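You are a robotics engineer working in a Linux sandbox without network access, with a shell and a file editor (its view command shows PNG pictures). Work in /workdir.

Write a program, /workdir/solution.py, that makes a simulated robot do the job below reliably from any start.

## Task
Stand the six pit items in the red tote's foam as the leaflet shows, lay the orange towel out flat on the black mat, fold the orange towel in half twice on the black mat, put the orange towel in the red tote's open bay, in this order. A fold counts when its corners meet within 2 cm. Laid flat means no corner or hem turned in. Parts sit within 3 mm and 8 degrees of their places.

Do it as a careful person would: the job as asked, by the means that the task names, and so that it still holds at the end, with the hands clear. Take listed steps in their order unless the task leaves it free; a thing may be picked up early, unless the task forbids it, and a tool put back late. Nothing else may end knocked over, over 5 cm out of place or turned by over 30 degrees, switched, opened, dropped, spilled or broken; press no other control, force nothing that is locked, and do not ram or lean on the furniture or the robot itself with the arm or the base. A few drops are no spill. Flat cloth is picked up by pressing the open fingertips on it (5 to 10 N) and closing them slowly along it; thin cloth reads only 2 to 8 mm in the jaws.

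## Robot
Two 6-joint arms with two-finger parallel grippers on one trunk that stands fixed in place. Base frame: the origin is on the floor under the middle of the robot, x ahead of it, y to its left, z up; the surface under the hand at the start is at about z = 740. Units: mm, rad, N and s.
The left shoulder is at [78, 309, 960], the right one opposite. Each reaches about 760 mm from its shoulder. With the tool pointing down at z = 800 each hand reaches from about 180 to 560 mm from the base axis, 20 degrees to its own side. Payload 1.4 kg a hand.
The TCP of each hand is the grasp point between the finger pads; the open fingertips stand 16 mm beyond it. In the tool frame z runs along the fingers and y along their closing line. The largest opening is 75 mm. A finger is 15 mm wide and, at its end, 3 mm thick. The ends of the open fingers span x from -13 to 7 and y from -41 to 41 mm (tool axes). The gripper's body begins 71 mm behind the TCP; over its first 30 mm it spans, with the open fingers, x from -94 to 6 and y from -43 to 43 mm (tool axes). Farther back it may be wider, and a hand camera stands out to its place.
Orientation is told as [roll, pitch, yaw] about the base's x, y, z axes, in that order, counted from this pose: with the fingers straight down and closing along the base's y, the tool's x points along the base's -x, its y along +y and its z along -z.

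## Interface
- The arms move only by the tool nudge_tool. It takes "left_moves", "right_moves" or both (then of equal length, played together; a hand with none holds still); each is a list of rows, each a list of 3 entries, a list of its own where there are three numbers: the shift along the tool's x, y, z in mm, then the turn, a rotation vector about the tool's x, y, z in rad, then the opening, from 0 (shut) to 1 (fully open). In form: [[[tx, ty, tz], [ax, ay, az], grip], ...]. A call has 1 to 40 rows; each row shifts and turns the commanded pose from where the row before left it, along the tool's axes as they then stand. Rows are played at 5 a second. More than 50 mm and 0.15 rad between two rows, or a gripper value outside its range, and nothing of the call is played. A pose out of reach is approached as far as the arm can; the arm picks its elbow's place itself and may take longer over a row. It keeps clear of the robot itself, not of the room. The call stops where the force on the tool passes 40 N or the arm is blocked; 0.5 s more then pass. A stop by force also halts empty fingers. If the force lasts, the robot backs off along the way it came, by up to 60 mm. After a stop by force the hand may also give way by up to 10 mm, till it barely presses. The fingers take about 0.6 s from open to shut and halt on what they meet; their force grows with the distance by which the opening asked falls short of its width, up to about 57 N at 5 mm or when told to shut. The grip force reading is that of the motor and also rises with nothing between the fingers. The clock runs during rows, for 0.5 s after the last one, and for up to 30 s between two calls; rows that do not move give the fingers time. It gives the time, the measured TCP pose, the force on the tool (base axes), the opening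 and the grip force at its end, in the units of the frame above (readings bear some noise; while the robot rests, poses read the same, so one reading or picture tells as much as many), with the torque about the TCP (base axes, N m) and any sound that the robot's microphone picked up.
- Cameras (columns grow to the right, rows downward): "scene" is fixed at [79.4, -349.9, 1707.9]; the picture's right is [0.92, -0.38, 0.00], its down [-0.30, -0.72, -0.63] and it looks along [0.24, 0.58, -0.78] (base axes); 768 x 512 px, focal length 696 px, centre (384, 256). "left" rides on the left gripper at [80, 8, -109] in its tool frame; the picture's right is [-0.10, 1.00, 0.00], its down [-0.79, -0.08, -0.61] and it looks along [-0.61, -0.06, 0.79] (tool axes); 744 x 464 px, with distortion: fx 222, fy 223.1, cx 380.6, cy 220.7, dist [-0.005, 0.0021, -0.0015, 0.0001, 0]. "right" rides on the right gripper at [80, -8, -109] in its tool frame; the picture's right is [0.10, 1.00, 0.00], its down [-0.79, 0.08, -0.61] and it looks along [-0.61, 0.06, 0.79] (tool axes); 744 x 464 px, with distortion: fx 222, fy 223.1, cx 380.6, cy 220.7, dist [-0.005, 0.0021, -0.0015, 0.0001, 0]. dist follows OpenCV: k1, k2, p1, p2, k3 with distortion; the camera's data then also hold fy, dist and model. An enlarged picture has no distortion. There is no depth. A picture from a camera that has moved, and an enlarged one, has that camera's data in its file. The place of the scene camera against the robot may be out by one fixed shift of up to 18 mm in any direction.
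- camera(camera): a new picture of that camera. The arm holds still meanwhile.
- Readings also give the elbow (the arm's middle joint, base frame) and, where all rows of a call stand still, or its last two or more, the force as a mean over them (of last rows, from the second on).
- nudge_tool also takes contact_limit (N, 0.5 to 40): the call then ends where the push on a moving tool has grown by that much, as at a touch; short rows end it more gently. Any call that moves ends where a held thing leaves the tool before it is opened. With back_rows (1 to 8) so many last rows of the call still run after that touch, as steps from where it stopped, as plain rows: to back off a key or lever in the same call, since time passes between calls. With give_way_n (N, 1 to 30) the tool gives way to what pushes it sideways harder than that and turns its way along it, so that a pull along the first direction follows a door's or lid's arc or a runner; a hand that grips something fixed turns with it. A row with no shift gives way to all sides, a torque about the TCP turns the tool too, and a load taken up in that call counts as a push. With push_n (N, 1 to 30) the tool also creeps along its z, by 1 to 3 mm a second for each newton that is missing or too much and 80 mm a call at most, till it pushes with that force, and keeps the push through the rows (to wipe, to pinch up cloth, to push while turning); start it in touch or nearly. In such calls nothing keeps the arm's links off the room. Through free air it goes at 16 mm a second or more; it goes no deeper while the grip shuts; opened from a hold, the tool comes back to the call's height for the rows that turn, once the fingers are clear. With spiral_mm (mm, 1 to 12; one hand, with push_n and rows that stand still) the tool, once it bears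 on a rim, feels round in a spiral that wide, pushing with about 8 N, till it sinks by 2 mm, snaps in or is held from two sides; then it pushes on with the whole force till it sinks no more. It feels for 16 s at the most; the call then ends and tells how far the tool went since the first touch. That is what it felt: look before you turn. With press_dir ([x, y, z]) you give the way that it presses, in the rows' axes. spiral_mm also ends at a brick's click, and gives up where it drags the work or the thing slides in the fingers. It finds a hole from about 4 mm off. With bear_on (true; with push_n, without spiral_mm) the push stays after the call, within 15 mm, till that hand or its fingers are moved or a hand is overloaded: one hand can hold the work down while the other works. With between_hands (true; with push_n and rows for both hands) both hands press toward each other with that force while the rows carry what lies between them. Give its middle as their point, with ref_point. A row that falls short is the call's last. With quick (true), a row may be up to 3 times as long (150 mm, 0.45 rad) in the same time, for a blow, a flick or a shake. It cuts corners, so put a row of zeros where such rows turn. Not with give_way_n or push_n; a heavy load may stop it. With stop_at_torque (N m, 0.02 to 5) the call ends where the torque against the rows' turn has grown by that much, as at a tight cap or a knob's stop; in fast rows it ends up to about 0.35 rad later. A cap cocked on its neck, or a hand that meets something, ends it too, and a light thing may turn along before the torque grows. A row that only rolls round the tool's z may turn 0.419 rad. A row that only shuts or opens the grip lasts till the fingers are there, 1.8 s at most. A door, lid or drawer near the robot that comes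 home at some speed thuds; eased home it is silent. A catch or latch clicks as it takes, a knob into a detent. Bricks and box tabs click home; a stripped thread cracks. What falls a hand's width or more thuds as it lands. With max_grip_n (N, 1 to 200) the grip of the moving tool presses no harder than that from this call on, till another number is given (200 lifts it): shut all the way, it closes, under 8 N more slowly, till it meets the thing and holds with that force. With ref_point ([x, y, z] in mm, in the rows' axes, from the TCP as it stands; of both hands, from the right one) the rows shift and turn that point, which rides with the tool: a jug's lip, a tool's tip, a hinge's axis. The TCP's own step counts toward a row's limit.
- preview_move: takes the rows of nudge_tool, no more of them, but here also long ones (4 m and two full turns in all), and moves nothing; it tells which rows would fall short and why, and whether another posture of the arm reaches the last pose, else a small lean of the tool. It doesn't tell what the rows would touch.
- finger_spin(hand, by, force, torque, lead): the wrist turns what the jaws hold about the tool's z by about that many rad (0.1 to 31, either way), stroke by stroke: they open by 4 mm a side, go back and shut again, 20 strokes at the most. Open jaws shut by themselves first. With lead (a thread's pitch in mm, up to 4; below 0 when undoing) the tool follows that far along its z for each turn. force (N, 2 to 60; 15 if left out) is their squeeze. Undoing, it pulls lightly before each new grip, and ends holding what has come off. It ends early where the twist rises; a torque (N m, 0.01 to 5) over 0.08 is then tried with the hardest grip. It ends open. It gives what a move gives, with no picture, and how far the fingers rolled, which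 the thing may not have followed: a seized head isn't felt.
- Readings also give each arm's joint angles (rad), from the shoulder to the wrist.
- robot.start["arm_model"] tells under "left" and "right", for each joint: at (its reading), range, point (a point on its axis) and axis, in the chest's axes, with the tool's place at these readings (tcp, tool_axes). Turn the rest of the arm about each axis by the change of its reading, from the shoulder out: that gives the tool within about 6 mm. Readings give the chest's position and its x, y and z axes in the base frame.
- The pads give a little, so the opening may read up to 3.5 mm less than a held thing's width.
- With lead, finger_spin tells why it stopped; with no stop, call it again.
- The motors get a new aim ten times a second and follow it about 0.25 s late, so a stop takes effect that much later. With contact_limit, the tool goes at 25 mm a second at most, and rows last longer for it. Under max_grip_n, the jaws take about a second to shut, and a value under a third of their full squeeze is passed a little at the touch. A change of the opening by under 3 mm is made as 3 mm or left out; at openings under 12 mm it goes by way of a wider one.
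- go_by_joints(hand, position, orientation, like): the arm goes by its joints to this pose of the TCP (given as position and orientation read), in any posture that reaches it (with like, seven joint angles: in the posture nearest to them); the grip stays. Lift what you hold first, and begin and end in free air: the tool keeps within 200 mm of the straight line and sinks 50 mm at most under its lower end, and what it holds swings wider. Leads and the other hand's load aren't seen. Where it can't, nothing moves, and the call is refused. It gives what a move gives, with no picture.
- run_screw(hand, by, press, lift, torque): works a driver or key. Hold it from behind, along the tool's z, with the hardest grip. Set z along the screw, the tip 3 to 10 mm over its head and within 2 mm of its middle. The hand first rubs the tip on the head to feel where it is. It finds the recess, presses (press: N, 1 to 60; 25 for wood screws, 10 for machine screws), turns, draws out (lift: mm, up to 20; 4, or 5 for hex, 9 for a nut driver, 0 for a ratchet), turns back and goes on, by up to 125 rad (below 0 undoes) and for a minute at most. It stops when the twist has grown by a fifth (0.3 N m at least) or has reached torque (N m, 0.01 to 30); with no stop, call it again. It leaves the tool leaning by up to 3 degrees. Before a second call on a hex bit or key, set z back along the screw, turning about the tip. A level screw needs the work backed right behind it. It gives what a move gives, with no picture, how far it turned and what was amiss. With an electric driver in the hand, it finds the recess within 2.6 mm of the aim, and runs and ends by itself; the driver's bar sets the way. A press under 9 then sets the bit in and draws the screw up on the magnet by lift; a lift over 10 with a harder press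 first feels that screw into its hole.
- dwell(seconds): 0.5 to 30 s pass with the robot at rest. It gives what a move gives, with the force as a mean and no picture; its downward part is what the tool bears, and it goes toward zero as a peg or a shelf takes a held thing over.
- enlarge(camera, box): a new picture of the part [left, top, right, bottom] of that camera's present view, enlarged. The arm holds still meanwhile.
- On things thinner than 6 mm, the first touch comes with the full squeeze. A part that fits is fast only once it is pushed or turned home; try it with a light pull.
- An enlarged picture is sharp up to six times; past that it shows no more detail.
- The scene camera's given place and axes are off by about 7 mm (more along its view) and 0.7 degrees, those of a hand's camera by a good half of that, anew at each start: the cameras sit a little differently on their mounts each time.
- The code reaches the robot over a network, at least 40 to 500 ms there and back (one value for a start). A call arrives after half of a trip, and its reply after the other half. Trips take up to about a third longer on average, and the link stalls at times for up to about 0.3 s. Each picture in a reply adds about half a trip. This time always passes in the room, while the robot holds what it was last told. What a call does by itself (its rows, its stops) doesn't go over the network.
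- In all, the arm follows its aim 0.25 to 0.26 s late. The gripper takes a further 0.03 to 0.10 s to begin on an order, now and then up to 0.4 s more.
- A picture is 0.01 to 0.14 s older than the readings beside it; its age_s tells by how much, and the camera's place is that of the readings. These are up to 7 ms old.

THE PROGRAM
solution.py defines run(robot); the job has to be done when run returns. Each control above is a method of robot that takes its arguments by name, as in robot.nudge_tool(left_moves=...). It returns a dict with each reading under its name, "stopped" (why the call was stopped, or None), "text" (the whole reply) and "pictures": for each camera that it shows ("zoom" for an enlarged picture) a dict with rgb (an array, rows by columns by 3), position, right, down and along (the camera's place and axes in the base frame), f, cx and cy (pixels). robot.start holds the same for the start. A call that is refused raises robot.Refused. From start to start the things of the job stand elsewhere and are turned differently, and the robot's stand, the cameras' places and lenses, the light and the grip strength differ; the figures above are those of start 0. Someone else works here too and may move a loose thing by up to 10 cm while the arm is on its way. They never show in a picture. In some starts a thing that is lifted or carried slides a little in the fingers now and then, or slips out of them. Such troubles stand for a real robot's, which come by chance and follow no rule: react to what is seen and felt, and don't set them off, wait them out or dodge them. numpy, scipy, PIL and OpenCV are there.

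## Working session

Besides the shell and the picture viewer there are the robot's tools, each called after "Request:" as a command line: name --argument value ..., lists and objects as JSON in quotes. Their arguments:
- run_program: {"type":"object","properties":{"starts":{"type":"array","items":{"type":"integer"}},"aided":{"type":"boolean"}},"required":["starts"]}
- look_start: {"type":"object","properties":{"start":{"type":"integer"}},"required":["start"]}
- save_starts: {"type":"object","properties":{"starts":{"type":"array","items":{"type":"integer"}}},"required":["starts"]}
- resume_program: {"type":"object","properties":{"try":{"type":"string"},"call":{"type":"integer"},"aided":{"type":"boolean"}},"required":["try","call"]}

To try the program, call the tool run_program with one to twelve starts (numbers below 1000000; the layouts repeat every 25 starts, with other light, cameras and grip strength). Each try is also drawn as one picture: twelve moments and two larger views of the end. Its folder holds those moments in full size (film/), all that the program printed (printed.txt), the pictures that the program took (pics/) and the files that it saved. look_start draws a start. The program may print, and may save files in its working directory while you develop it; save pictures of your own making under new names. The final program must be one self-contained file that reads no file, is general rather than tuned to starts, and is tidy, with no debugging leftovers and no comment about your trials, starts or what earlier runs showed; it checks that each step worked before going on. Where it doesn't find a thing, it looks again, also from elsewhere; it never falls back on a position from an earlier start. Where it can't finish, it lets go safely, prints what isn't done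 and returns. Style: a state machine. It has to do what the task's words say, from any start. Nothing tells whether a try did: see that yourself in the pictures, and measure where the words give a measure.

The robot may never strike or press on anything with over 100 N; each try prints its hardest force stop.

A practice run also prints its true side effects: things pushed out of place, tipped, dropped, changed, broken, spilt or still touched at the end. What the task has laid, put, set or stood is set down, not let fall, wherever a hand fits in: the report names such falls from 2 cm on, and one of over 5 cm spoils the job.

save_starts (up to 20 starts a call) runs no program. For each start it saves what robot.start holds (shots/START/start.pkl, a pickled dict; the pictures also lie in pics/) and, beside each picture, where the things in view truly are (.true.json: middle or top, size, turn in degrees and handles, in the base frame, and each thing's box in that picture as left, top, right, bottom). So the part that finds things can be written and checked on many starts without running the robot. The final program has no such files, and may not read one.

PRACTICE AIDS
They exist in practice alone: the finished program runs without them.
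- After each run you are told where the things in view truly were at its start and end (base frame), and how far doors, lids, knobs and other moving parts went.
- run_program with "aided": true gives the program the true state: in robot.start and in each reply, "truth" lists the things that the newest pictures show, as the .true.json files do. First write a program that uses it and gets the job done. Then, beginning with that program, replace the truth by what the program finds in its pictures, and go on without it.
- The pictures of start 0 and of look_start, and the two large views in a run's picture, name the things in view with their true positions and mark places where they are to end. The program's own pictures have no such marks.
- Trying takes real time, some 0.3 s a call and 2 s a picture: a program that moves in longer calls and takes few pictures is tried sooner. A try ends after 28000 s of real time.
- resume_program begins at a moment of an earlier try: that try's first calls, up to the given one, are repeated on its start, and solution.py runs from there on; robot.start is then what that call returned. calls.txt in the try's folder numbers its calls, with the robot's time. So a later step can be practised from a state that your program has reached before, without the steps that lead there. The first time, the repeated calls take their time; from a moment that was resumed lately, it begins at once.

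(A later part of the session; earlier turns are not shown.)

```bash
cd /workdir; cat src/50_towel.py
```

```text
# ---------------------------------------------------------------- laying the towel flat

HEM = 30.0
DEPTHS = {SHORT_SIDE: LONG_SIDE, LONG_SIDE: SHORT_SIDE, DIAGONAL: 250.0}      # how far the towel extends from such a line
SEARCH_PLACES = ((0, 0), (0, -300), (0, 220), (-150, 0))
FOR_PINCHING = np.array([(-155, -230), (165, 260)])      # lower and upper bounds of a part of the table
FOR_CLOTH = np.array([(-245, -255), (210, 300)])


def astray(places, bounds):
    return (length(places[..., :2] - np.clip(places[..., :2], *bounds)) / 12) ** 2


@dataclass
class Edge:
    """A line on the table, or many: its middle, and the heading across it that leads away from the robot."""
    middle: np.ndarray
    away: float

    @classmethod
    def grid(cls, xs, ys, degrees):
        x, y, away = choices(xs, ys, np.radians(degrees))
        return cls(np.column_stack([x, y]), away)

    def __getitem__(self, index):
        return Edge(self.middle[index], self.away[index])

    @property
    def along(self):
        """Heading from the right hand's end to the left one's."""
        return self.away + np.pi / 2

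    def mark(self, hand, span, ahead=0.0, z=0.0):
        beside = SIDE[hand] * span / 2 * bearing(self.along)
        return at_height(self.middle + beside + np.asarray(ahead)[..., None] * bearing(self.away), z)

    def marks(self, span, *steps):
        """Each hand's marks for steps given as distance beyond the line, and height."""
        return {hand: np.array([self.mark(hand, span, *step) for step in steps]) for hand in HANDS}


class Spreader:
    """States that lay the towel flat. However it is held, a corner hangs lowest, and that lies free once the towel is
    drawn over the mat. So round by round the hands get from the heap to one corner, to two, and to those of an edge.
    Taken by the free corners of an edge, the towel is laid out toward the robot."""

    def __init__(self, rig, cloth, then):
        self.rig, self.cloth, self.then = rig, cloth, then
        self.edge = self.width = self.spread = self.corners = self.held = None
        self.kept, self.let_go = {}, []
        self.rounds = self.repeats = self.misses = 0
        self.chance = np.random.default_rng(0)
        self.turned_back = self.done = False

    def burden(self, ways):
        """How hard it is for the hands to go these ways, and how near the hem hangs to other things at their start."""
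        ends = [way[0] for way in ways.values()]
        room = self.rig.distance(at_height(np.linspace(ends[0], ends[-1], 9), 45.0), ("table", "towel", "rim", "foam")).min(0)
        return sum(self.cloth.strain(hand, way).max(0) for hand, way in ways.items()) + (np.maximum(28 - room, 0) / 15) ** 2

    def begin(self):
        """Chooses which edge of the flat towel faces the robot, and where."""
        plans = []
        for away, width, depth in ((0, LONG_SIDE, SHORT_SIDE), (90, SHORT_SIDE, LONG_SIDE)):
            lines = Edge.grid(np.arange(-40.0, 11, 5), np.arange(-40.0, 41, 5), [away])
            edges = Edge(lines.middle - (depth / 2 + 15) * bearing(lines.away), lines.away)
            costs = (self.burden(edges.marks(width - 2 * HEM, (depth + 35, depth), (HEM, 15))) + depth / 200
                     + sum((off_mat(ends).max(0) / 8) ** 2 for ends in edges.marks(width, (0, 0), (depth, 0)).values())
                     + length(lines.middle) / 30)
            plans.append((costs.min(), edges[costs.argmin()], width))
        _, self.edge, self.width = min(plans, key=lambda plan: plan[0])
        return self.inspect

    def inspect(self):
        self.misses += 1
        self.spread = self.cloth.survey(np.array(SEARCH_PLACES[(self.misses - 1) % len(SEARCH_PLACES)]))
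        self.misses = 0
        slack = min(2 * self.repeats, 6)
        self.done = not self.kept and self.spread.is_neat(0, slack) and off_mat(self.spread.rim).max() < 15 + slack
        if self.done or self.rounds >= 40:
            return self.then if self.done else None
        self.rounds += 1
        return self.choose

    def choose(self):
        """Two corners if they are worth it, or else one to hang the towel from."""
        rig, spread = self.rig, self.spread
        flat = [spread.corner_like(corner, 20) for corner in spread.box_corners(0.0) if spread.is_neat(0)]
        grasps = self.grasps([corner for corner in flat or spread.corners
                              if all(length(corner.place - kept.place) > 70 for kept in self.kept.values())])
        grasps += [(0.0, hand, corner, rig.joints(hand)) for hand, corner in self.kept.items()]
        grasps = grasps or self.grasps([Corner(place, heading(spread.rim.mean(0) - place), 2.3, 15.0, 9.0)
                                        for place in spread.rim[::60]])
        if not grasps:
            raise StepFailed("no hand reaches the towel")
        _, hand, corner, _ = min(grasps, key=lambda grasp: grasp[0] + self.risk(grasp[2]) + 2 * self.was_held(grasp[2]))
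        plans = [(3 + 5 * spread.area / (LONG_SIDE * SHORT_SIDE) + self.risk(corner), self.trail, {hand: corner})]
        leftward = unit(rig.root("left") - rig.root("right"))[:2]
        for (cost, hand, left, q), (more, other, right, other_q) in itertools.product(grasps, repeat=2):
            line = left.place - right.place
            if (hand, other) == HANDS and length(line) > 70 and unit(line) @ leftward > -0.35:
                plans.append((cost + more + self.pair_cost(left, right) + 0.03 * max(50 - rig.arms_apart(hand, q, other_q), 0),
                              self.take_pair, {hand: left, other: right}))
        _, state, self.corners = min(plans, key=lambda plan: plan[0])
        return state

    def grasps(self, corners):
        """The cost, hand, corner and posture of each pinch that can be made."""
        pinches = [(*self.cloth.pinch_pose(hand, corner), hand, corner) for hand in HANDS for corner in corners]
        return [(cost / 2, hand, corner, self.rig.solve(hand, goal @ FROM_TIPS)[0])
                for goal, cost, hand, corner in pinches if cost < NEVER]

    def risk(self, corner):
        return 3 * min(corner.doubt, 1) + 0.1 * corner.doubt + self.chance.uniform(0, 0.3 + self.rounds / 20)

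    def was_held(self, corner):
        return any(length(corner.place - place) < 45 for place in self.let_go)

    def extents(self, left, right):
        """How far the towel lies beyond the line through two corners, and how far on the robot's side of it."""
        beyond = (self.spread.rim - left.place) @ axes(heading(right.place - left.place))[1]
        return beyond.max(), -beyond.min()

    def pair_cost(self, left, right):
        """How unlike the wanted edge two corners are. It is a free hem, and shares one corner with any other line."""
        beyond, before = self.extents(left, right)
        again = self.was_held(left) + self.was_held(right)
        if self.held == self.width:
            history = (0, 1.5, 1.5 * self.turned_back + 0.7 * self.repeats)[again] + 2 * (before > beyond)
        else:
            history = (3 * bool(self.held), 0, 4)[again]
        return (self.risk(left) + self.risk(right) + min(beyond / 50, before / 50, 2) + history
                + abs(length(left.place - right.place) - self.width) / 200)

    def free_hands(self):
        """Lets go of a kept corner that is not among the chosen ones."""
        for hand, corner in self.kept.items():
            if self.corners.get(hand) is not corner:
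                self.cloth.release(hand)
        self.kept = {}

    def trail(self):
        """Hangs the towel from a corner and draws it out to its length, with an end in the reach of each hand."""
        rig, cloth = self.rig, self.cloth
        (hand, corner), = self.corners.items()
        self.free_hands()
        rig.rest(OTHER[hand])
        if not rig.holds(hand):
            cloth.pinch(hand, corner)
        steps = (-60, 470), (220, 200), (370, 25)
        lines = Edge.grid(np.arange(-120.0, 121, 20), np.arange(-200.0, 201, 20), np.arange(0, 360, 12))
        ways, ends = ({hand: lines.marks(0, *marks)[hand]} for marks in (steps, [(-10, 0), (380, 0)]))
        costs = (self.burden(ways) + astray(1.2 * ends[hand], FOR_PINCHING).max(0) + cloth.jostle(ways).max(0)
                 + np.min([cloth.strain(each, ends[hand][0]) + cloth.strain(OTHER[each], ends[hand][1]) for each in HANDS], 0))
        self.held, self.repeats = None, 0
        return self.lay_down({hand: ways[hand][:, costs.argmin()]})

    def take_pair(self):
        """Pinched cloth stays face up, so the held hem lands flat only with the towel on the side where it lay."""
        left, right = self.corners.values()
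        self.free_hands()
        kept = any(map(self.rig.holds, HANDS))
        self.cloth.pinch_edge(self.corners)
        span = self.cloth.stretch()
        held = min(DEPTHS, key=lambda line: abs(line - 2.5 * HEM - span))
        self.held, self.repeats = held, (self.repeats + 1) * (held == self.held)
        beyond, before = self.extents(left, right)
        clean = (held == self.width and not kept and max(left.doubt, right.doubt) < 1.5 and before < 35
                 and length(left.place - right.place) > self.width - 70)
        self.turned_back = not clean and (kept or beyond > before)
        return self.lay_out if clean else self.draw_out

    def draw_out(self):
        """Lays the towel down away from the robot, so that the corners that hang lowest come to lie in reach."""
        cloth, span = self.cloth, self.cloth.span() - 10
        sure = [hand for hand in HANDS if self.corners[hand].doubt < 1]
        drawn = DEPTHS[self.held] - 25 - 45 * self.turned_back + 25 * (len(sure) < 2)
        steps = (-60, drawn + 65), (0.4 * drawn, 0.55 * drawn), (drawn, 25)
        lines = Edge.grid(np.arange(-180.0, 61, 15), np.arange(-225.0, 151, 15), np.arange(-45, 121, 15))
        ways, hem = lines.marks(span, *steps), lines.marks(130 if self.held == DIAGONAL else span + 70, (0, 0))
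        turn = wrap(lines.along - heading(self.rig.root("left") - self.rig.root("right")))
        costs = (self.burden(ways) + cloth.jostle(ways).max(0) + length(lines.middle - 0.85 * self.edge.middle) / 200 + (turn / 1.2) ** 4
                 + sum(astray(ways[hand][-1], FOR_PINCHING) + astray(hem[hand][0], FOR_CLOTH) for hand in HANDS))
        if self.held == self.width or not sure:
            sequels = {(): {hand: hem[hand][0] for hand in HANDS}}
        else:
            sequels = {(hand,): {hand: ways[hand][-1], OTHER[hand]: hem[hand][0]} for hand in sure}
        totals = {keepers: costs + cloth.jostle(places) / 3 + sum(3 * self.corners[hand].doubt for hand in keepers)
                  + sum(cloth.strain(hand, place) + astray(place, FOR_PINCHING) for hand, place in places.items())
                  for keepers, places in sequels.items()}
        keepers = min(totals, key=lambda keepers: totals[keepers].min())
        return self.lay_down({hand: way[:, totals[keepers].argmin()] for hand, way in ways.items()}, keepers)

    def lay_out(self):
        """The far hem has to land beyond its place: cloth that is pushed rolls under."""
        depth = DEPTHS[self.width]
        steps = (depth + 35, depth - 15), (depth - 100, depth - 145), (HEM - 10, 22)
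        return self.lay_down(self.edge.marks(self.cloth.span() - 8, *steps))

    def lay_down(self, ways, keepers=()):
        """Lays the towel along the ways and lets go, but for a corner that is needed again."""
        cloth = self.cloth
        cloth.lay(ways, BRISK)
        places = {hand: cloth.tips(hand)[:2] + cloth.flap(hand) for hand in ways}
        self.let_go = list(places.values())
        self.kept = {hand: replace(self.corners[hand], place=places[hand], doubt=self.corners[hand].doubt + 0.2) for hand in keepers}
        cloth.release(*set(ways) - set(keepers))
        return self.inspect

    def recover(self):
        """Lowers what the hands hold onto the middle of the mat, or else where they are."""
        rig, cloth = self.rig, self.cloth
        self.held, self.kept, self.let_go = None, {}, []
        rig.blocks.pop("towel", None)
        holders = [hand for hand in HANDS if rig.holds(hand)]
        try:
            for hand in set(HANDS) - set(holders):
                rig.let_go(hand)
                rig.rest(hand)
            for hand in holders:
                cloth.take_hold(hand, rig.tool(hand) @ inverse(FROM_TIPS))
            top = max((cloth.tips(hand)[2] for hand in holders), default=0)
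            if top > 70:
                beside = unit(rig.root("left") - rig.root("right")) * min(cloth.span() / 2, 110)
                cloth.sweep({hand: at_height(SIDE[hand] * beside, np.array([top, 45])) for hand in holders})
        finally:
            for hand in holders:
                rig.let_go(hand)
        return self.inspect
```

```bash
cd /workdir; cat src/55_folding.py; cat src/90_main.py; cat dev/e_.py dev/ed.py
```

```text
# ---------------------------------------------------------------- folding the towel and stowing it

LAY_UNDER = ((-50, 280), (80, 135), (150, 80), (135, 90))
BRING_DOWN = ((10, 45), (0, 26))
PRE_SHEAR = {"left": 2.0, "right": 9.0}      # the second fold pushes the upper layer out at the right end
HEM_PINCH, TWO_LAYERS = 19.0, 5.6
HEM_LANDING = np.array([-39.0, -45.0])
ARC = ((15, 50, 0), (60, 110, 0), (130, 145, -0.2), (200, 125, -0.4))
LAND = ((55, 70), (25, 48), (0, 33))
DRAGGED = 14.0      # how far the lower half follows the end that is lifted
PINCH_TILT, LANDING_TILT = 0.175, -0.44
ROLL_OUT = ((1, 0, 12), (3, 0, 24), (6, 0, 36), (12, 0, 45), (22, 2, 45), (32, 10, 45), (35, 30, 45), (30, 65, 45))
BACK_OUT = ((3, 3, 18), (6, 6, 26), (9, 9, 34), (12, 12, 42), (0, 14, 42), (-12, 22, 42), (-20, 50, 42), (-20, 80, 42))
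RIDGE_OPENING, RIDGE_TILT, SCOOP_TILT = 55.0, 0.78, 1.05


class Folder:
    """States that fold the flat towel twice and put it in the bay. For the first fold it is lifted by its near hem,
    the far hem is laid down under it, and the held corners are brought back onto that. For the second, one end is
    pinched against a finger that stands on the mat, and carried over."""

    def __init__(self, rig):
        self.rig, self.cloth = rig, ClothHands(rig)
        self.spreader = Spreader(rig, self.cloth, self.take_hem)
        self.begin = self.spreader.begin
        self.spread = self.place = self.toward = self.line = self.hand = self.grip = self.mates = self.mate = None
        self.folds = 0
        self.done = False

    def undone(self):
        steps = ["lay the towel flat", "fold the towel", "fold the towel again", "put the towel in the bay"]
        return steps[self.spreader.done + self.folds + self.done:]

    @property
    def layers(self):
        return 2 ** self.folds

    def take_hem(self):
        spread, self.folds = self.spreader.spread, 0
        right, left = (spread.corner_like(corner, 20) for corner in spread.box_corners(0.0)[:2])
        self.cloth.pinch_edge({"left": left, "right": right})
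        return self.lay_under

    def lay_under(self):
        """Lays the lower half down away from the robot, as well in line with the bay as the hands reach."""
        span = LONG_SIDE - sum(abs(self.cloth.flap(hand)[1]) for hand in HANDS) - 4
        lines = Edge.grid(np.arange(-165.0, -64, 5), np.arange(-25.0, 26, 5), [0])
        costs = (self.spreader.burden(lines.marks(span, *LAY_UNDER, (0, 0))) + abs(lines.middle).sum(1) / 150
                 + sum((off_mat(lines.mark(hand, LONG_SIDE + 20)) / 12) ** 2 for hand in HANDS))
        self.line = lines[costs.argmin()]
        self.cloth.lay(self.line.marks(span, *LAY_UNDER), BRISK)
        return self.find_mates

    def find_mates(self):
        """Brings the held corners back step by step, till each hand's camera has the lower corner in view."""
        rig, cloth = self.rig, self.cloth
        for _ in range(7):
            self.mates, ways = {}, {}
            for hand in HANDS:
                guess = Corner(cloth.wanted[hand][:2, 3] + cloth.flap(hand) - [75, 0], -SIDE[hand] * np.pi / 4)
                mate = Spread([rig.look(hand)]).corner_like(guess, 70)
                ways[hand] = [at_height(np.maximum(mate.place - cloth.flap(hand) + [40, 0], FOR_PINCHING[0]), 62.0)]
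                if mate is not guess:
                    self.mates[hand] = mate
            cloth.sweep(ways, CAREFUL)
            if len(self.mates) == 2:
                return self.bring_down
        raise StepFailed("the lower corners are not in sight")

    def bring_down(self):
        """Brings the held corners down on the lower ones, which are looked at anew on the way."""
        rig, cloth = self.rig, self.cloth
        for short, z in BRING_DOWN:
            self.mates = {hand: Spread([rig.look(hand)]).corner_like(mate, 30) for hand, mate in self.mates.items()}
            last = cloth.sweep({hand: [at_height(mate.place - cloth.flap(hand) + [short, PRE_SHEAR[hand]], z)]
                                for hand, mate in self.mates.items()}, CAREFUL)
        for hand in HANDS:
            rig.settle(hand, last[hand] @ FROM_TIPS, within=3, tries=1)
        cloth.release(*HANDS)
        self.place, self.folds = sum(mate.place for mate in self.mates.values()) / 2 + [SHORT_SIDE / 4, 0], 1
        return self.check_folds

    def check_folds(self):
        """A fold whose corners do not meet has a larger outline than it should."""
        self.spread = self.cloth.survey(self.place, self.layers)
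        self.place, self.toward, _ = self.spread.box(np.pi / 2)
        if not self.spread.is_neat(self.folds):
            self.folds = 0
            raise StepFailed("the corners of the fold do not meet")
        return self.take_ridge if self.folds == 2 else self.take_end

    def choose_hand(self, frames, opening):
        """Takes the hand for which the way through the frames is easier over the first, and looks at the towel again."""
        grips = {hand: self.cloth.choose_grip(hand, np.array(frames), opening) for hand in HANDS}
        self.hand = min(HANDS, key=lambda hand: grips[hand][1])
        self.grip = grips[self.hand][0]
        self.rig.rest(OTHER[self.hand])
        self.cloth.hover(self.hand, frames[0] @ self.grip, opening)
        self.spread = self.spread.confirmed_by(self.rig.look(self.hand))
        return self.hand

    def end_frame(self, through, ahead, z, tilt):
        """A frame by the towel's end that is nearer to the tote, on the line along the towel through a place."""
        along, beside = axes(self.toward) @ (self.spread.rim - through).T
        end = np.percentile(along[abs(beside) < 18], 15)
        return tilted(at_height(through + (end + ahead) * bearing(self.toward), z), self.toward, tilt)

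    def take_end(self):
        cloth = self.cloth
        corner, mate = (self.spread.corner_like(corner, 25) for corner in self.spread.box_corners(self.toward)[1::2])
        self.mate = replace(mate, place=mate.place - DRAGGED * bearing(self.toward))
        through, landing = [corner.place, self.mate.place] + HEM_LANDING @ axes(self.toward)
        hand = self.choose_hand([self.end_frame(through, HEM_PINCH, 0, PINCH_TILT),
                                 tilted(at_height(landing, 35), self.toward, LANDING_TILT)], PINCH_OPENING)
        if not cloth.pinch_at(hand, self.end_frame(through, HEM_PINCH, 0, PINCH_TILT) @ self.grip):
            raise StepFailed("the fingers did not get the towel's end")
        if self.rig.width(hand) < TWO_LAYERS:
            cloth.sweep({hand: [at_height(cloth.wanted[hand][:2, 3], 18)]}, CAREFUL)
            cloth.slip_off({hand: self.toward + np.pi}, SMOOTH_OUT)
            raise StepFailed("the fingers got only the upper layer")
        return self.carry_over

    def carry_over(self):
        """Brings the held end down on the other one, which is looked at anew on the way, and lets it roll out."""
        rig, cloth, hand = self.rig, self.cloth, self.hand
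        ahead, z, tilt = np.transpose(ARC)
        places = at_height(cloth.tips(hand)[:2] + ahead[:, None] * bearing(self.toward), z)
        cloth.steer({hand: tilted(places, self.toward, tilt) @ self.grip})
        for short, z in LAND:
            self.mate = Spread([rig.look(hand)], self.layers).corner_like(self.mate, 25)
            place = at_height(self.mate.place + (HEM_LANDING - [short, 0]) @ axes(self.toward), z)
            last = cloth.steer({hand: [tilted(place, self.toward, LANDING_TILT) @ self.grip]}, CAREFUL)
        rig.settle(hand, last[hand] @ FROM_TIPS, within=2, tries=2)
        cloth.slip_off({hand: self.toward}, ROLL_OUT)
        self.place, self.folds = self.mate.place - [95, 65] @ axes(self.toward), 2
        return self.check_folds

    def way_to_bay(self):
        """Frames that draw the package by its ridge over the rim and to the far end of the bay."""
        bay = self.rig.calibration.tote @ flat_pose(*BAY_MIDDLE, np.pi / 2)
        return bay @ tilted([(240, 0, 40), (180, 0, 62), (60, 0, 62), (-30, 0, 50), (-72, 0, 30), (-72, 0, 16)], 0.0, RIDGE_TILT)

    def ridge_frame(self):
        """Where the open fingertips are when the lower one lies under the bulge of the second fold."""
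        return self.end_frame(self.place, *RIDGE_OPENING / 2 * bearing(SCOOP_TILT), SCOOP_TILT)

    def take_ridge(self):
        """Slides one finger along the mat up to the ridge and closes the other down on it."""
        rig, cloth = self.rig, self.cloth
        hand = self.choose_hand([self.ridge_frame(), *self.way_to_bay()[1::2]], RIDGE_OPENING)
        goal, back = self.ridge_frame() @ self.grip, at_height(-22 * bearing(self.toward), 0.0)
        cloth.poise(hand, shifted(goal, back), RIDGE_OPENING)
        rig.lower(hand, shifted(goal @ FROM_TIPS, back - 3 * UP))
        rig.shift(hand, -1.5 * back, speed=6)
        openings = np.linspace(RIDGE_OPENING, 0, 10)[[*range(1, 10), -1, -1]]
        to_lower_finger = -np.sign(goal[2, 1]) * goal[:3, 1] @ rig.calibration.base[:3, :3]
        rig.play({hand: shifted(rig.aim[hand], (RIDGE_OPENING - openings)[:, None] / 2 * to_lower_finger)}, {hand: openings})
        rig.shift(hand, back + 40 * UP, speed=12)
        cloth.take_hold(hand, goal)
        return self.draw_into_bay

    def draw_into_bay(self):
        self.cloth.steer({self.hand: self.way_to_bay()[:2] @ self.grip})
        self.rig.look(self.hand)
        frames = self.way_to_bay()
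        self.cloth.steer({self.hand: frames[2:] @ self.grip})
        toward = heading(frames[-1, :3, 0])
        self.cloth.slip_off({self.hand: toward}, BACK_OUT)
        self.place = frames[-1, :2, 3] + 75 * bearing(toward)
        return self.check_bay

    def check_bay(self):
        rig = self.rig
        rig.blocks.pop("towel", None)
        self.spread = self.cloth.survey(self.place, self.layers)
        rim = carry(inverse(rig.calibration.tote), at_height(self.spread.rim, 0.0))[:, :2]
        if (abs(rim - BAY_MIDDLE) > BAY_HALF + 5).any():
            raise StepFailed("the towel is not all in the bay")
        self.done = True
        return None

    def recover(self):
        state = self.spreader.recover()
        return self.check_folds if self.folds else state
# ---------------------------------------------------------------- the state machine

class Settler:
    """States that find the mat and the tote and calibrate the hands' cameras."""

    def __init__(self, rig):
        self.rig = rig
        self.done = False

    def undone(self):
        return [] if self.done else ["find the mat and the tote"]

    def begin(self):
        rig = self.rig
        if not rig.calibrate([rig.snapshot(camera) for camera in ("scene",) + HANDS]):
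            raise StepFailed("no picture shows the mat and the tote")
        return self.look_at_fingers

    def look_at_fingers(self):
        rig = self.rig
        for hand in HANDS:
            tips = np.vstack([finger_points(rig.width(hand), side)[:24] for side in (1, -1)])
            rig.calibration.see_fingers(rig.look(hand, carry(rig.tool(hand), tips)), rig.width(hand))
        self.done = True
        return None

    def recover(self):
        """Raises the hands a little, for another view."""
        rig = self.rig
        rig.play({hand: between(rig.aim[hand], shifted(rig.aim[hand], 40 * UP), 20) for hand in HANDS})
        return self.begin


def run_states(machine, patience):
    """Steps through a machine's states; after a failed step it goes on with the machine's recovery."""
    state = machine.begin
    while state is not None and patience > 0:
        try:
            state = state()
        except StepFailed as failure:
            print(f"Setback: {failure}.")
            state, patience = machine.recover, patience - 1


def free_hands(rig):
    for hand in HANDS if rig.calibration is not None else ():
        try:
            rig.let_go(hand)
        except StepFailed as failure:
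            print(f"Setback: {failure}.")


def run(robot):
    rig = Rig(robot)
    machines = [(Settler(rig), 4), (Packer(rig), 30), (Folder(rig), 20)]
    for machine, patience in machines:
        run_states(machine, patience)
        if machine.undone():
            free_hands(rig)
            break
    undone = [step for machine, _ in machines for step in machine.undone()]
    print("Not done: " + "; ".join(undone) + "." if undone else "The pit kit is packed.")
from ed import Ed
Ed(35).rep("if self.height < 50 and self.symmetry > 1 else []","if self.labels else []")
Ed(40).rep("""            self.cramped = [item]
        raise""","""            self.cramped = [item]
        if self.setbacks[item.name] >= 2:
            del self.poses[item.name]
        raise""")
e=Ed(45)
e.span("    def hover(self, hand, goal","    def pinch(self",'''    def hover(self, hand, goal, opening=PINCH_OPENING):
        """Goes above a pose, more upright and nodding, so that the camera sees the mat past the fingers; but no
        farther than lets it see that place past the shoulder plate."""
        nods = turn_about(0, 0.65 * goal[2, 1]) @ turn_about(1, np.arange(0, 0.7, 0.1) - max(0.35 + np.arcsin(goal[2, 0]), 0))
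        above = shifted(goal, at_height(-70 * abs(goal[2, 1]) * goal[:2, 2], 95.0)) @ pose(np.zeros(3), nods)
        tools = self.ease(hand, above, opening=opening)[0] @ FROM_TIPS
        sights, plate = np.linspace((tools @ camera_mount(hand))[:, :3, 3], goal[:3, 3], 40), self.rig.obstacles()["trunk"]
        room = corner_distance(plate.across(sights), sights[..., 2] - plate.top).min(0)
        self.rig.go(hand, tools[np.minimum(room, 5).argmax()], opening=opening)

''')
e.rep("""            if length(spread.rim - corner.place).min() > corner.blunt + 10:
""","""            if spread.shows(corner.place) and length(spread.rim - corner.place).min() > corner.blunt + 10:
""")
e.before("    def find_corners(self):",'''    def shows(self, place):
        return carve(self.pictures, at_height(place + 10 * ring(8), 0.0))[1].all()

''')
e.rep('''    def steer(self, ways, speed=15):
        """Takes the holding fingertips through equally many poses for each hand; tells their last poses."""
        rig, aims, last = self.rig, {hand: [] for hand in ways}, {}
''','''    def steer(self, ways, speed=15):
        """Takes the holding fingertips through equally many poses for each hand; tells their last poses. Careful moves
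        make up for the sag that the arms have at their start."""
        rig, aims, last = self.rig, {hand: [] for hand in ways}, {}
        sags = {hand: np.clip((rig.aim[hand] - rig.read(hand))[2, 3], -20, 30) * (speed <= CAREFUL) * UP for hand in ways}
''')
e.rep("rig.calibration.reading_for(hand, last[hand] @ FROM_TIPS))[0]","rig.calibration.reading_for(hand, shifted(last[hand], sags[hand]) @ FROM_TIPS))[0]")
e.rep("PLEAT = 11.0 ","CAREFUL, BRISK = 12, 110      # speeds, in mm a row\nPLEAT = 11.0 ")
Ed(50).rep("BRISK = 110\n","")
e=Ed(55)
e.span("LAY_UNDER = ","HEM_PINCH,",'''LAY_UNDER = ((-50, 280), (80, 135), (150, 80), (135, 90))
PRE_SHEAR = {"left": 2.0, "right": 9.0}      # the second fold pushes the upper layer out at the right end
''')
e.rep("np.arange(-150.0, -59, 5)","np.arange(-165.0, -64, 5)")
e.span("    def bring_back(self):","    def check_folds",'''    def find_mates(self):
        """Brings the held corners back step by step, till each hand's camera has the lower corner in view."""
        rig, cloth = self.rig, self.cloth
        for _ in range(7):
            self.mates, ways = {}, {}
            for hand in HANDS:
                guess = Corner(cloth.wanted[hand][:2, 3] + cloth.flap(hand) - [75, 0], -SIDE[hand] * np.pi / 4)
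                mate = Spread([rig.look(hand)]).corner_like(guess, 70)
                ways[hand] = [at_height(np.maximum(mate.place - cloth.flap(hand) + [40, 0], FOR_PINCHING[0]), 62.0)]
                if mate is not guess:
                    self.mates[hand] = mate
            cloth.sweep(ways, CAREFUL)
            if len(self.mates) == 2:
                return self.bring_down
        raise StepFailed("the lower corners are not in sight")

    def bring_down(self):
        """Brings the held corners down on the lower ones, which are looked at anew on the way."""
        rig, cloth = self.rig, self.cloth
        for short, z in BRING_DOWN:
            self.mates = {hand: Spread([rig.look(hand)]).corner_like(mate, 30) for hand, mate in self.mates.items()}
            last = cloth.sweep({hand: [at_height(mate.place - cloth.flap(hand) + [short, PRE_SHEAR[hand]], z)]
                                for hand, mate in self.mates.items()}, CAREFUL)
        for hand in HANDS:
            rig.settle(hand, last[hand] @ FROM_TIPS, within=3, tries=1)
        cloth.release(*HANDS)
        self.place, self.folds = sum(mate.place for mate in self.mates.values()) / 2 + [SHORT_SIDE / 4, 0], 1
        return self.check_folds

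''')
e.rep("return self.bring_back","return self.find_mates").rep("self.mate = None","self.mates = self.mate = None").before("PRE_SHEAR =","BRING_DOWN = ((10, 45), (0, 26))\n")
e.rep("speed=12)\n        rig.settle(hand, last","CAREFUL)\n        rig.settle(hand, last").rep("18)]}, speed=10)","18)]}, CAREFUL)")
import glob
class Ed:
    def __init__(s,n): s.f=glob.glob(f'/workdir/src/{n}_*.py')[0] if isinstance(n,int) or n.isdigit() else n; s.s=open(s.f).read()
    def rep(s,a,b):
        assert s.s.count(a)==1,(s.s.count(a),a); s.s=s.s.replace(a,b); return s.save()
    def span(s,a,z,b):
        assert s.s.count(a)==1,(s.s.count(a),a); i=s.s.index(a); j=s.s.index(z,i+1) if z else len(s.s); s.s=s.s[:i]+b+s.s[j:]; return s.save()
    def before(s,a,b): return s.rep(a,b+a)
    def save(s): open(s.f,'w').write(s.s); return s
```

```bash
cd /workdir; cat src/30_rig.py
```

```text
# ---------------------------------------------------------------- moving and looking

NEVER = 1e3
NO_LAYER = 0.8


@dataclass
class Block:
    """An upright obstacle: the pose of its foot, its radius or half sides, and its height."""
    frame: np.ndarray
    half: tuple
    height: float
    hollow: bool = False

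    @property
    def top(self):
        return self.frame[2, 3] + self.height

    def across(self, points):
        """Level distance from the obstacle's side."""
        local = (points - self.frame[:3, 3]) @ self.frame[:3, :2]
        if len(self.half) == 1:
            return length(local) - self.half[0]
        across = corner_distance(abs(local[..., 0]) - self.half[0], abs(local[..., 1]) - self.half[1])
        return abs(across + 1.5) - 1.5 if self.hollow else across

    def corners(self, spacing=10):
        foot = outline(self.half, spacing)[0]
        return carry(self.frame, np.vstack([at_height(foot, 0.0), at_height(foot, self.height)]))


@dataclass
class Heap:
    """An upright obstacle over a convex outline that runs anticlockwise."""
    foot: np.ndarray
    top: float

    def across(self, points):
        outward = unit(np.roll(self.foot, -1, 0) - self.foot)[:, ::-1] * [1, -1]
        return (points[..., :2] @ outward.T - np.sum(self.foot * outward, 1)).max(-1)

    def corners(self):
        return np.vstack([at_height(self.foot, 0.0), at_height(self.foot, self.top / 2)])


def corner_distance(a, b):
    """Signed distance from a right-angled corner, given those from its two sides."""
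    return np.hypot(np.maximum(a, 0), np.maximum(b, 0)) + np.minimum(np.maximum(a, b), 0)


def room_distance(points):
    """Distance to what stands round the mat: sill, window, leaflet, and the next table's things."""
    x, y, z = np.moveaxis(points, -1, 0)
    sill = np.maximum(320 - y, z - 140)
    window = 385 - y
    leaflet = np.maximum(np.maximum(0.9 * (172 + 0.45 * z - x), y - 40), z - 270)
    next_table = np.maximum(y + 565, z - 80)
    return np.minimum(np.minimum(sill, window), np.minimum(leaflet, next_table))


def between(a, b, speed, turn_speed=0.12):
    """Poses on the straight way from a to b, one for each row."""
    twist = twist_between(a, b)
    count = int(np.ceil(max(length(twist[3:]) / speed, length(twist[:3]) / turn_speed, 1)))
    return [twisted(a, twist * (i + 1) / count) for i in range(count)]


class Rig:
    """The robot, moved and read in the world frame."""

    def __init__(self, robot):
        self.robot = robot
        self.readings = dict(robot.start)
        self.aim = {hand: self.read(hand) for hand in HANDS}
        self.opening = {hand: min(self.width(hand), FULL_OPENING) for hand in HANDS}
        self.calibration = None
        self.blocks = {}
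        self.filled = set()
        self.load = dict.fromkeys(HANDS)
        self.pressed = set()
        self.lenses = {}

    def call(self, control, **arguments):
        try:
            reply = getattr(self.robot, control)(**arguments)
        except self.robot.Refused as refusal:
            raise StepFailed(f"{control} was refused: {refusal}") from refusal
        self.readings.update(reply)
        return reply

    def read(self, hand):
        turn = Rotation.from_euler("xyz", self.readings[hand + "_orientation"]).as_matrix()
        return pose(self.readings[hand + "_position"], turn @ TOOL_DOWN)

    def joints(self, hand):
        return np.delete(self.readings[hand + "_joint angles"], 2)

    def width(self, hand):
        return self.readings[hand + "_gripper_width"]

    def tool(self, hand):
        return self.calibration.true_pose(hand, self.read(hand), self.joints(hand))

    def root(self, hand):
        return carry(self.calibration.base, arm_root(hand)[None])[0]

    def solve(self, hand, tools):
        return solve_joints(hand, inverse(self.calibration.base) @ tools)

    def hand_points(self, hand, opening=None):
        """Tool-frame points and radii of the hand as it is, with its load, or of the bare hand at an opening."""
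        points, radii = hand_balls(self.width(hand) if opening is None else opening)
        if self.load[hand] is None or opening is not None:
            return points, radii
        return np.vstack([points, self.load[hand]]), np.r_[radii, np.zeros(len(self.load[hand]))]

    def body(self, hand, q, opening=None):
        """World points and radii of the whole arm and of what it holds."""
        arm, arm_radii = arm_balls(hand, q)
        points, radii = self.hand_points(hand, opening)
        points = np.concatenate([carry(link_frames(hand, q)[6], points), arm], -2)
        return carry(self.calibration.base, points), np.r_[radii, arm_radii]

    def bulk(self, hand, q):
        """A few large balls round the arm, for keeping the two arms apart."""
        arm, radii = arm_balls(hand, q)
        balls = np.vstack([HAND_BALLS, [(-5, 0, -5, 25), (-25, 35, -55, 40), (-25, -35, -55, 40), (-60, 0, -85, 55)]])
        frames = link_frames(hand, q)
        points = np.concatenate([carry(frames[6], balls[:, :3]), carry(frames[0], -np.outer((0, 60), UP)), arm], -2)
        return carry(self.calibration.base, points), np.r_[balls[:, 3], 65, 65, radii]

    def arms_apart(self, hand, q, other_q):
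        (a, a_radii), (b, b_radii) = self.bulk(hand, q), self.bulk(OTHER[hand], other_q)
        return (length(a[..., :, None, :] - b[..., None, :, :]) - a_radii[:, None] - b_radii).min((-1, -2))

    def crowding(self, hand, q):
        """What it costs to come near the other arm while that holds something and cannot make way."""
        return 0.1 * np.maximum(60 - self.arms_apart(hand, q, self.joints(OTHER[hand])), 0) * self.holds(OTHER[hand])

    def pocket(self, item):
        return self.calibration.tote @ flat_pose(*item.middle, 0, POCKET_FLOOR)

    def obstacles(self):
        base, tote = self.calibration.base, self.calibration.tote
        return {"trunk": Block(base @ pose([45, 0, 790]), (132, 442), 67),
                "mast": Block(base @ pose([-30, 0, 850]), (60,), 1000),
                "rim": Block(tote, tuple(TOTE_HALF), RIM_TOP, hollow=True),
                "foam": Block(tote @ flat_pose(*FOAM_MIDDLE, 0), tuple(FOAM_HALF), FOAM_TOP), **self.blocks}

    def distance(self, points, spare=()):
        """Distance from points to the nearest obstacle that is not spared."""
        nearest = room_distance(points)
        if "table" not in spare:
            nearest = np.minimum(nearest, points[..., 2])
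        for name, block in self.obstacles().items():
            if name not in spare:
                nearest = np.minimum(nearest, corner_distance(block.across(points), points[..., 2] - block.top))
        return nearest

    def pose_costs(self, hand, tools, opening, spare=()):
        """How awkward each tool pose is for working on the table; NEVER or more where it cannot be taken."""
        costs = np.full(tools.shape[:-2], NEVER)
        lean = np.arccos(np.clip(-tools[..., 2, 2], -1, 1))
        index = np.nonzero(lean < 1.0)
        q, margin = self.solve(hand, tools[index])
        margin = np.minimum(margin, self.solve(hand, shifted(tools[index], 50 * UP))[1] + 0.1)
        index, q, margin = tuple(axis[margin > 0.05] for axis in index), q[margin > 0.05], margin[margin > 0.05]
        points, radii = self.body(hand, q, opening)
        floor = (self.distance(points, (*spare, *self.blocks)) - radii).min(-1)
        room = (self.distance(points, (*spare, "table", "foam", "rim", "towel")) - radii).min(-1)
        costs[index] = (lean[index] ** 2 + 6 * np.maximum(0.25 - margin, 0) + 0.1 * abs(q[:, 5])
                        + 0.02 * np.maximum(7 - room, 0) ** 2 + NEVER * ((floor < 0) | (room < -5)))
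        if "towel" in self.blocks and "towel" not in spare:
            costs[index] += 0.03 * np.maximum(-(self.distance(points, spare) - radii).min(-1), 0)
        return costs

    def clearance(self, hand, q, spare=(), opening=None):
        points, radii = self.body(hand, q, opening)
        return (self.distance(points, spare) - radii).min(-1)

    def play(self, aims, openings=None, **options):
        """Plays base-frame aims row by row; tells why the robot stopped, or None."""
        count = max(len(way) for way in aims.values())
        for first in range(0, count, 40):
            moves, reached = {}, dict(self.aim)
            for hand, way in aims.items():
                rows = moves[hand + "_moves"] = []
                widths = np.broadcast_to((openings or {}).get(hand, self.opening[hand]), count)
                for i in range(first, min(first + 40, count)):
                    goal = way[min(i, len(way) - 1)]
                    step = inverse(reached[hand]) @ goal
                    reached[hand], self.opening[hand] = goal, float(np.clip(widths[i], 0, FULL_OPENING))
                    rows.append([step[:3, 3].tolist(), to_rotvec(step[:3, :3]).tolist(),
                                 self.opening[hand] / FULL_OPENING])
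            reply = self.call("nudge_tool", **moves, **options)
            for hand in aims:
                self.aim[hand] = reached[hand]
                if reply["stopped"] or f"{hand} hand out of reach" in reply["text"] or "push_n" in options:
                    self.aim[hand] = self.read(hand)
                    self.pressed.add(hand)
            if reply["stopped"]:
                return reply["stopped"]
        return None

    def hang_free(self, hand):
        """Once a hand that pressed on something or strayed is in free air again, its aim is where it is."""
        behind = twist_between(self.aim[hand], self.read(hand))
        if hand in self.pressed or length(behind[3:]) > 28 or length(behind[:3]) > 0.1:
            self.aim[hand] = self.read(hand)
            self.pressed.discard(hand)

    def move(self, hand, goal, speed=30, opening=None, **options):
        """Takes one hand straight to a world pose, at so many mm a row."""
        way = between(self.aim[hand], self.calibration.reading_for(hand, goal), speed)
        return self.play({hand: way}, None if opening is None else {hand: opening}, **options)

    def shift(self, hand, by, speed=20, **options):
        """Shifts the hand's aim by a world vector."""
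        goal = shifted(self.aim[hand], np.asarray(by) @ self.calibration.base[:3, :3])
        return self.play({hand: between(self.aim[hand], goal, speed)}, **options)

    def lower(self, hand, goal, limit=12):
        """Takes a hand down to a world pose, keeping its present lag; tells whether it met something. The joints'
        friction may stop it too, so it goes on more gently for as long as it gets ahead."""
        left = np.inf
        for force in (limit, limit / 2, limit / 2):
            miss = twist_between(self.read(hand), self.calibration.reading_for(hand, goal))
            if length(miss[3:]) > left - 4:
                break
            left = length(miss[3:])
            if not self.play({hand: between(self.aim[hand], twisted(self.aim[hand], miss), 5)}, contact_limit=force):
                return False
        return True

    def lift(self, hand, by, speed=12):
        """Raises a hand until it truly has risen, however deep its aim lay."""
        top = self.tool(hand)[2, 3] + by
        for _ in range(5):
            self.shift(hand, (top - self.tool(hand)[2, 3]) * UP, speed)
            if self.tool(hand)[2, 3] > top - by / 3:
                break
        self.hang_free(hand)

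    def settle(self, hand, goal, within=0.6, tries=5):
        """Works the soft, sticky joints up to a nearby pose."""
        for _ in range(tries):
            miss = twist_between(self.read(hand), self.calibration.reading_for(hand, goal))
            if length(miss[3:] * [1, 1, 0.6]) < within and length(miss[:3]) < 0.02:
                return
            aim = twisted(self.aim[hand], miss * np.repeat([0.5, 0.9], 3))
            self.play({hand: between(self.aim[hand], aim, 10) + [aim]})

    def grip(self, hand, opening, rows=1, **options):
        widths = np.linspace(min(self.width(hand), FULL_OPENING), opening, rows + 1)[1:]
        return self.play({hand: [self.aim[hand]] * rows}, {hand: widths}, **options)

    def holds(self, hand):
        return self.load[hand] is not None and self.width(hand) > NO_LAYER

    def let_go(self, hand):
        """Sets down what the hand holds, opens the fingers, wide for cloth, and, if the hand is low, raises it."""
        if self.holds(hand):
            self.lower(hand, shifted(self.tool(hand), -self.tool(hand)[2, 3] * UP), limit=9)
        self.load[hand] = None
        if self.opening[hand] < 1:
            self.grip(hand, self.width(hand) + (16 if self.width(hand) > 10 else 50), rows=3)
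        height = self.tool(hand)[2, 3]
        if height < 95:
            self.lift(hand, 115 - height, speed=20)

    def route(self, hand, goal_q, spare=()):
        """Postures on a clear way through the joints' space."""
        start, other_q = self.joints(hand), self.joints(OTHER[hand])
        share = np.linspace(0, 1, 25)[:, None]
        straight = start + share * (goal_q - start)
        rng = np.random.default_rng(0)

        def room(q):
            return np.min([self.clearance(hand, q, spare), self.arms_apart(hand, q, other_q),
                           shoulder_gap(hand, link_frames(hand, q)[6])], 0)

        ends = room(np.array([start, goal_q]))
        need = np.minimum(25, np.minimum(ends[0] - 1 + 120 * share[:, 0], ends[1] - 1 + 120 * share[::-1, 0]))
        bow, shape = np.zeros((2, 6)), np.sin(np.pi * share * [1, 2])
        for size, count in ((0, 1), (0.2, 60), (0.3, 80), (0.3, 80), (0.2, 80)):
            bows = bow + size * rng.normal(size=(count, 2, 6)) * [[1], [0.4]] * [0.5, 1, 1, 1, 0.5, 0.3]
            bows[0] = bow
            ways = np.clip(straight + shape @ bows, np.minimum(JOINT_LOW + 0.02, straight),
                           np.maximum(JOINT_HIGH - 0.02, straight))
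            lack = np.maximum(need - room(ways), 0)
            best = np.argmin(lack.sum(1) + 3 * length(bows.reshape(count, -1)))
            bow = bows[best]
            if lack[best].max() < 1:
                return ways[best]
        if (room(ways[best]) < np.minimum(need, 8)).any():
            raise StepFailed(f"the {hand} arm has no clear way")
        return ways[best]

    def travel(self, hand, goal, opening=None, spare=(), speed=45):
        """Takes one hand through free air to a world pose."""
        self.hang_free(hand)
        goal_q, margin = solve_joints(hand, self.calibration.reading_for(hand, goal))
        if margin < -0.25:
            raise StepFailed(f"the {hand} arm does not reach")
        way = self.route(hand, np.clip(goal_q, JOINT_LOW + 0.01, JOINT_HIGH - 0.01), spare)
        self.pass_through({hand: link_frames(hand, way[1:])[6]}, speed, opening)

    def glide(self, hand, goal, gap=15, speed=15):
        """Carries a load level and low, round or over what is in the way, so that it cannot fall far."""
        self.hang_free(hand)
        start, share = self.tool(hand), np.linspace(0, 1, 40)[:, None]
        turn = goal[:3, :3] @ start[:3, :3].T
        yaw = np.arctan2(turn[1, 0] - turn[0, 1], turn[0, 0] + turn[1, 1])
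        tilts = from_rotvec(share * to_rotvec(turn_about(2, -yaw) @ turn)) @ start[:3, :3]
        turns = turn_about(2, share.T * [[yaw], [yaw - np.copysign(2 * np.pi, yaw)]]) @ tilts
        bows = np.random.default_rng(0).normal(size=(60, 2, 2)) * np.linspace(0, 90, 60)[:, None, None] * [[1], [0.5]]
        places = start[:3, 3] + share * (goal - start)[:3, 3] + at_height(np.sin(np.pi * share * [1, 2]) @ bows, 0.0)
        tools = pose(places[:, None], turns).reshape(-1, len(share), 4, 4)
        points, radii = self.hand_points(hand)
        points = carry(tools, points)
        ground = np.zeros(points.shape[:-1])
        for block in self.obstacles().values():
            beside = block.across(points) - radii
            neared = (beside < np.maximum(beside[:, [0, -1]].min(1, keepdims=True) - 2, 3)).any(1, keepdims=True)
            ground = np.maximum(ground, (block.top + 5) * (neared & (beside < 22)))
        lift = maximum_filter1d(np.maximum(ground + radii + gap - points[..., 2], 0).max(-1), 3)
        tools[..., 2, 3] += lift
        q, margin = self.solve(hand, tools)
        room = np.minimum((room_distance(points + lift[..., None, None] * UP) - radii).min(-1),
                          self.arms_apart(hand, q, self.joints(OTHER[hand])))
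        bad = (margin < np.minimum(0.15, margin[:, [0, -1]].min(1, keepdims=True) - 0.01).clip(0.02))
        bad |= (room < min(gap, room[:, [0, -1]].min() - 1))
        cost = np.sum(length(np.diff(tools[..., :3, 3], axis=1)) * (20 + lift[:, 1:]), 1) + 1e7 * bad.any(1)
        if cost.min() >= 1e7:
            return self.travel(hand, shifted(goal, 25 * UP), speed=speed)
        self.pass_through({hand: [self.calibration.reading_for(hand, tool) for tool in tools[cost.argmin()]]}, speed)

    def pass_through(self, marks, speed, opening=None, slack=35):
        """Plays equally long chains of base-frame aims, one for each hand, at an even pace."""
        marks = {hand: [self.aim[hand], *way] for hand, way in marks.items()}
        steps = {hand: np.array([twist_between(a, b) for a, b in zip(way, way[1:])]) for hand, way in marks.items()}
        quick = bool(speed >= 50)
        pace = np.max([np.maximum(length(way[:, 3:]) / speed, length(way[:, :3]) / (0.4 if quick else 0.135))
                       for way in steps.values()], 0)
        time = np.r_[0, np.cumsum(pace + 1e-6)]
        rows = np.interp(np.linspace(0, time[-1], int(np.ceil(time[-1])) + 1)[1:-1], time, np.arange(len(time)))
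        aims = {hand: [twisted(way[int(row)], steps[hand][int(row)] * (row % 1)) for row in rows] + way[-1:] * 2
                for hand, way in marks.items()}
        stopped = self.play(aims, None if opening is None else dict.fromkeys(marks, opening), quick=quick)
        for hand, way in marks.items():
            if stopped or length(self.read(hand)[:3, 3] - way[-1][:3, 3]) > slack:
                raise StepFailed(f"the {hand} arm fell short ({stopped or 'out of reach'})")

    def rest_pose(self, hand):
        """A raised pose near the arm's own shoulder that is clear of the room and of the work."""
        swings = np.radians(np.arange(-50, 80, 10))
        q = np.tile([0, -0.55, 2.15, 1.2, np.pi / 2, 0], (len(swings), 1))
        q[:, 0] = -swings
        merit = np.minimum(self.clearance(hand, q), 50) - 10 * abs(swings - 0.45)
        return self.calibration.base @ link_frames(hand, q[merit.argmax()])[6]

    def rest(self, hand):
        goal = self.rest_pose(hand)
        if length(goal[:3, 3] - self.tool(hand)[:3, 3]) > 60:
            self.travel(hand, goal)

    def calibrate(self, pictures):
        """Starts the calibration from pictures of the present moment; tells whether they show the station."""
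        mat = find_mat(pictures)
        if mat is None:
            return False

        def agreement(order):
            self.calibration = Calibration(mat, pictures[0].stated[:3, 2])
            for picture in order:
                if picture.camera != "scene":
                    self.calibration.see_fingers(picture, self.width(picture.camera))
                self.register(picture)
            return sum(picture.merit for picture in order)

        merit = agreement(max((pictures[i:] + pictures[:i] for i in range(len(pictures))), key=agreement))
        self.calibration.settled = True
        return merit > 60

    def register(self, picture):
        """Finds the picture's true pose, with the robot's own parts masked out."""
        hand = picture.camera
        picture.hidden[:] = 0
        arm = () if hand == "scene" else (self.read(hand), self.joints(hand))
        picture.frame, _ = self.calibration.camera_frame(picture, *(arm or (None, None)))
        for other in HANDS:
            tool = self.tool(other)
            parts = [finger_points(self.width(other), side) for side in (1, -1)] + [BODY_CORNERS]
            if other == hand:
                parts = [piece for finger in parts[:2] for piece in (finger[:24], finger[18:])] + parts[2:]
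                parts.append(np.array(list(itertools.product((-14, -44), (-32, 32), (-100, -175))), float))
            else:
                picture.hide_balls(*self.body(other, self.joints(other)))
            for points in parts:
                if other == hand or picture.depth(carry(tool, points)).min() > 30:
                    picture.hide_hull(carry(tool, points), 1.0 if other == hand else 6)
        trunk = self.obstacles()["trunk"].corners(spacing=20)
        if (picture.depth(trunk) > 20).any():
            picture.hide_hull(trunk[picture.depth(trunk) > 20], 0)
        by_robot = picture.hidden.copy()
        loads = [carry(self.tool(other), load) for other, load in self.load.items() if load is not None]
        for points in loads + [block.corners() for name, block in self.blocks.items() if name != "towel"]:
            if len(points) and picture.depth(points).min() > 20:
                picture.hide_hull(points, 2)
        picture.covered = cv2.dilate(picture.hidden, np.ones((9, 9)))
        picture.orange = towel_pixels(picture)
        picture.hidden[cv2.dilate(cv2.erode(picture.orange, np.ones((5, 5))), np.ones((9, 9))) > 0.5] = 255
        self.calibration.see_station(picture, *arm, filled=self.filled)
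        self.blocks.update({name: block_of(ITEMS[name], self.pocket(ITEMS[name])) for name in self.filled})
        picture.hidden = by_robot
        add_bleached(picture)
        return picture

    def snapshot(self, camera):
        self.lenses[camera] = self.call("camera", camera=camera)["pictures"][camera]
        return Picture(self.lenses[camera], camera)

    def look(self, camera, around=None, margin=15):
        """A registered picture; enlarged round the given world points, if any."""
        if around is None or camera == "scene":
            lens = self.register(self.snapshot(camera))
            if around is None:
                return lens
        else:
            lens = Picture(self.lenses[camera], camera)
            lens.frame, _ = self.calibration.camera_frame(lens, self.read(camera), self.joints(camera))
        pixels = np.clip(lens.project(around), 0, lens.size)
        low, high = pixels.min(0) - margin, pixels.max(0) + margin
        size = lens.size * np.clip(((high - low) / lens.size).max(), 1 / 5.5, 0.97)
        corner = np.clip((low + high - size) / 2, 0, lens.size - size)
        reply = self.call("enlarge", camera=camera, box=np.r_[corner, corner + size].astype(int).tolist())
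        return self.register(Picture(reply["pictures"]["zoom"], camera))

    def viewpoint(self, hand, target, distance, steep=1.0, gaze=0.3):
        """A clear tool pose whose camera sees the target, ahead of the fingertips, from high above."""
        azimuth, lean, roll, far, ahead = (grid.ravel() for grid in np.meshgrid(
            heading(target - self.root(hand)) + np.radians([-30, -15, 0, 15, 30]), np.radians(np.arange(-18, 80, 8)),
            [0.0], distance * np.array([0.85, 1, 1.2, 1.5]), np.radians([12, 18, 24, 30])))
        turn = tool_turn(azimuth, lean, roll)
        sight = np.column_stack([-np.sin(ahead), 0 * ahead, np.cos(ahead)]) * far[:, None]
        tools = pose(target - np.einsum("nij,nj->ni", turn, sight + camera_mount(hand)[:3, 3]), turn)
        q, margin = self.solve(hand, tools)
        cost = (steep * abs(lean + ahead) + abs(np.log(far / distance)) + 1.5 * abs(ahead - gaze)
                + 0.2 * abs(q[:, 5]) + 20 * np.maximum(0.1 - margin, 0)
                + 0.1 * np.maximum(35 - self.clearance(hand, q), 0) + self.crowding(hand, q))
        return tools[cost.argmin()]

    def nearest_hand(self, place):
        return min(HANDS, key=lambda hand: length(self.root(hand) - place))

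    def lookouts(self):
        """Hands and the places that they look at in a search, nearest to where a hand is first."""
        targets = at_height(np.array([(0, -110), (-10, -390), (0, 130), (-130, -230), (130, -230)]), 0.0)
        pairs = [(hand, target) for hand in HANDS for target in targets if length(self.root(hand) - target) < 800]
        return sorted(pairs, key=lambda pair: length(self.tool(pair[0])[:3, 3] - pair[1]))

    def make_way(self, hand, goal):
        """Rests the other arm if it is free and near this hand's way to the goal."""
        way = np.linspace(self.joints(hand), self.solve(hand, goal)[0], 8)
        if not self.holds(OTHER[hand]) and self.arms_apart(hand, way, self.joints(OTHER[hand])).min() < 70:
            self.rest(OTHER[hand])

    def go(self, hand, goal, **options):
        self.make_way(hand, goal)
        self.travel(hand, goal, **options)
```

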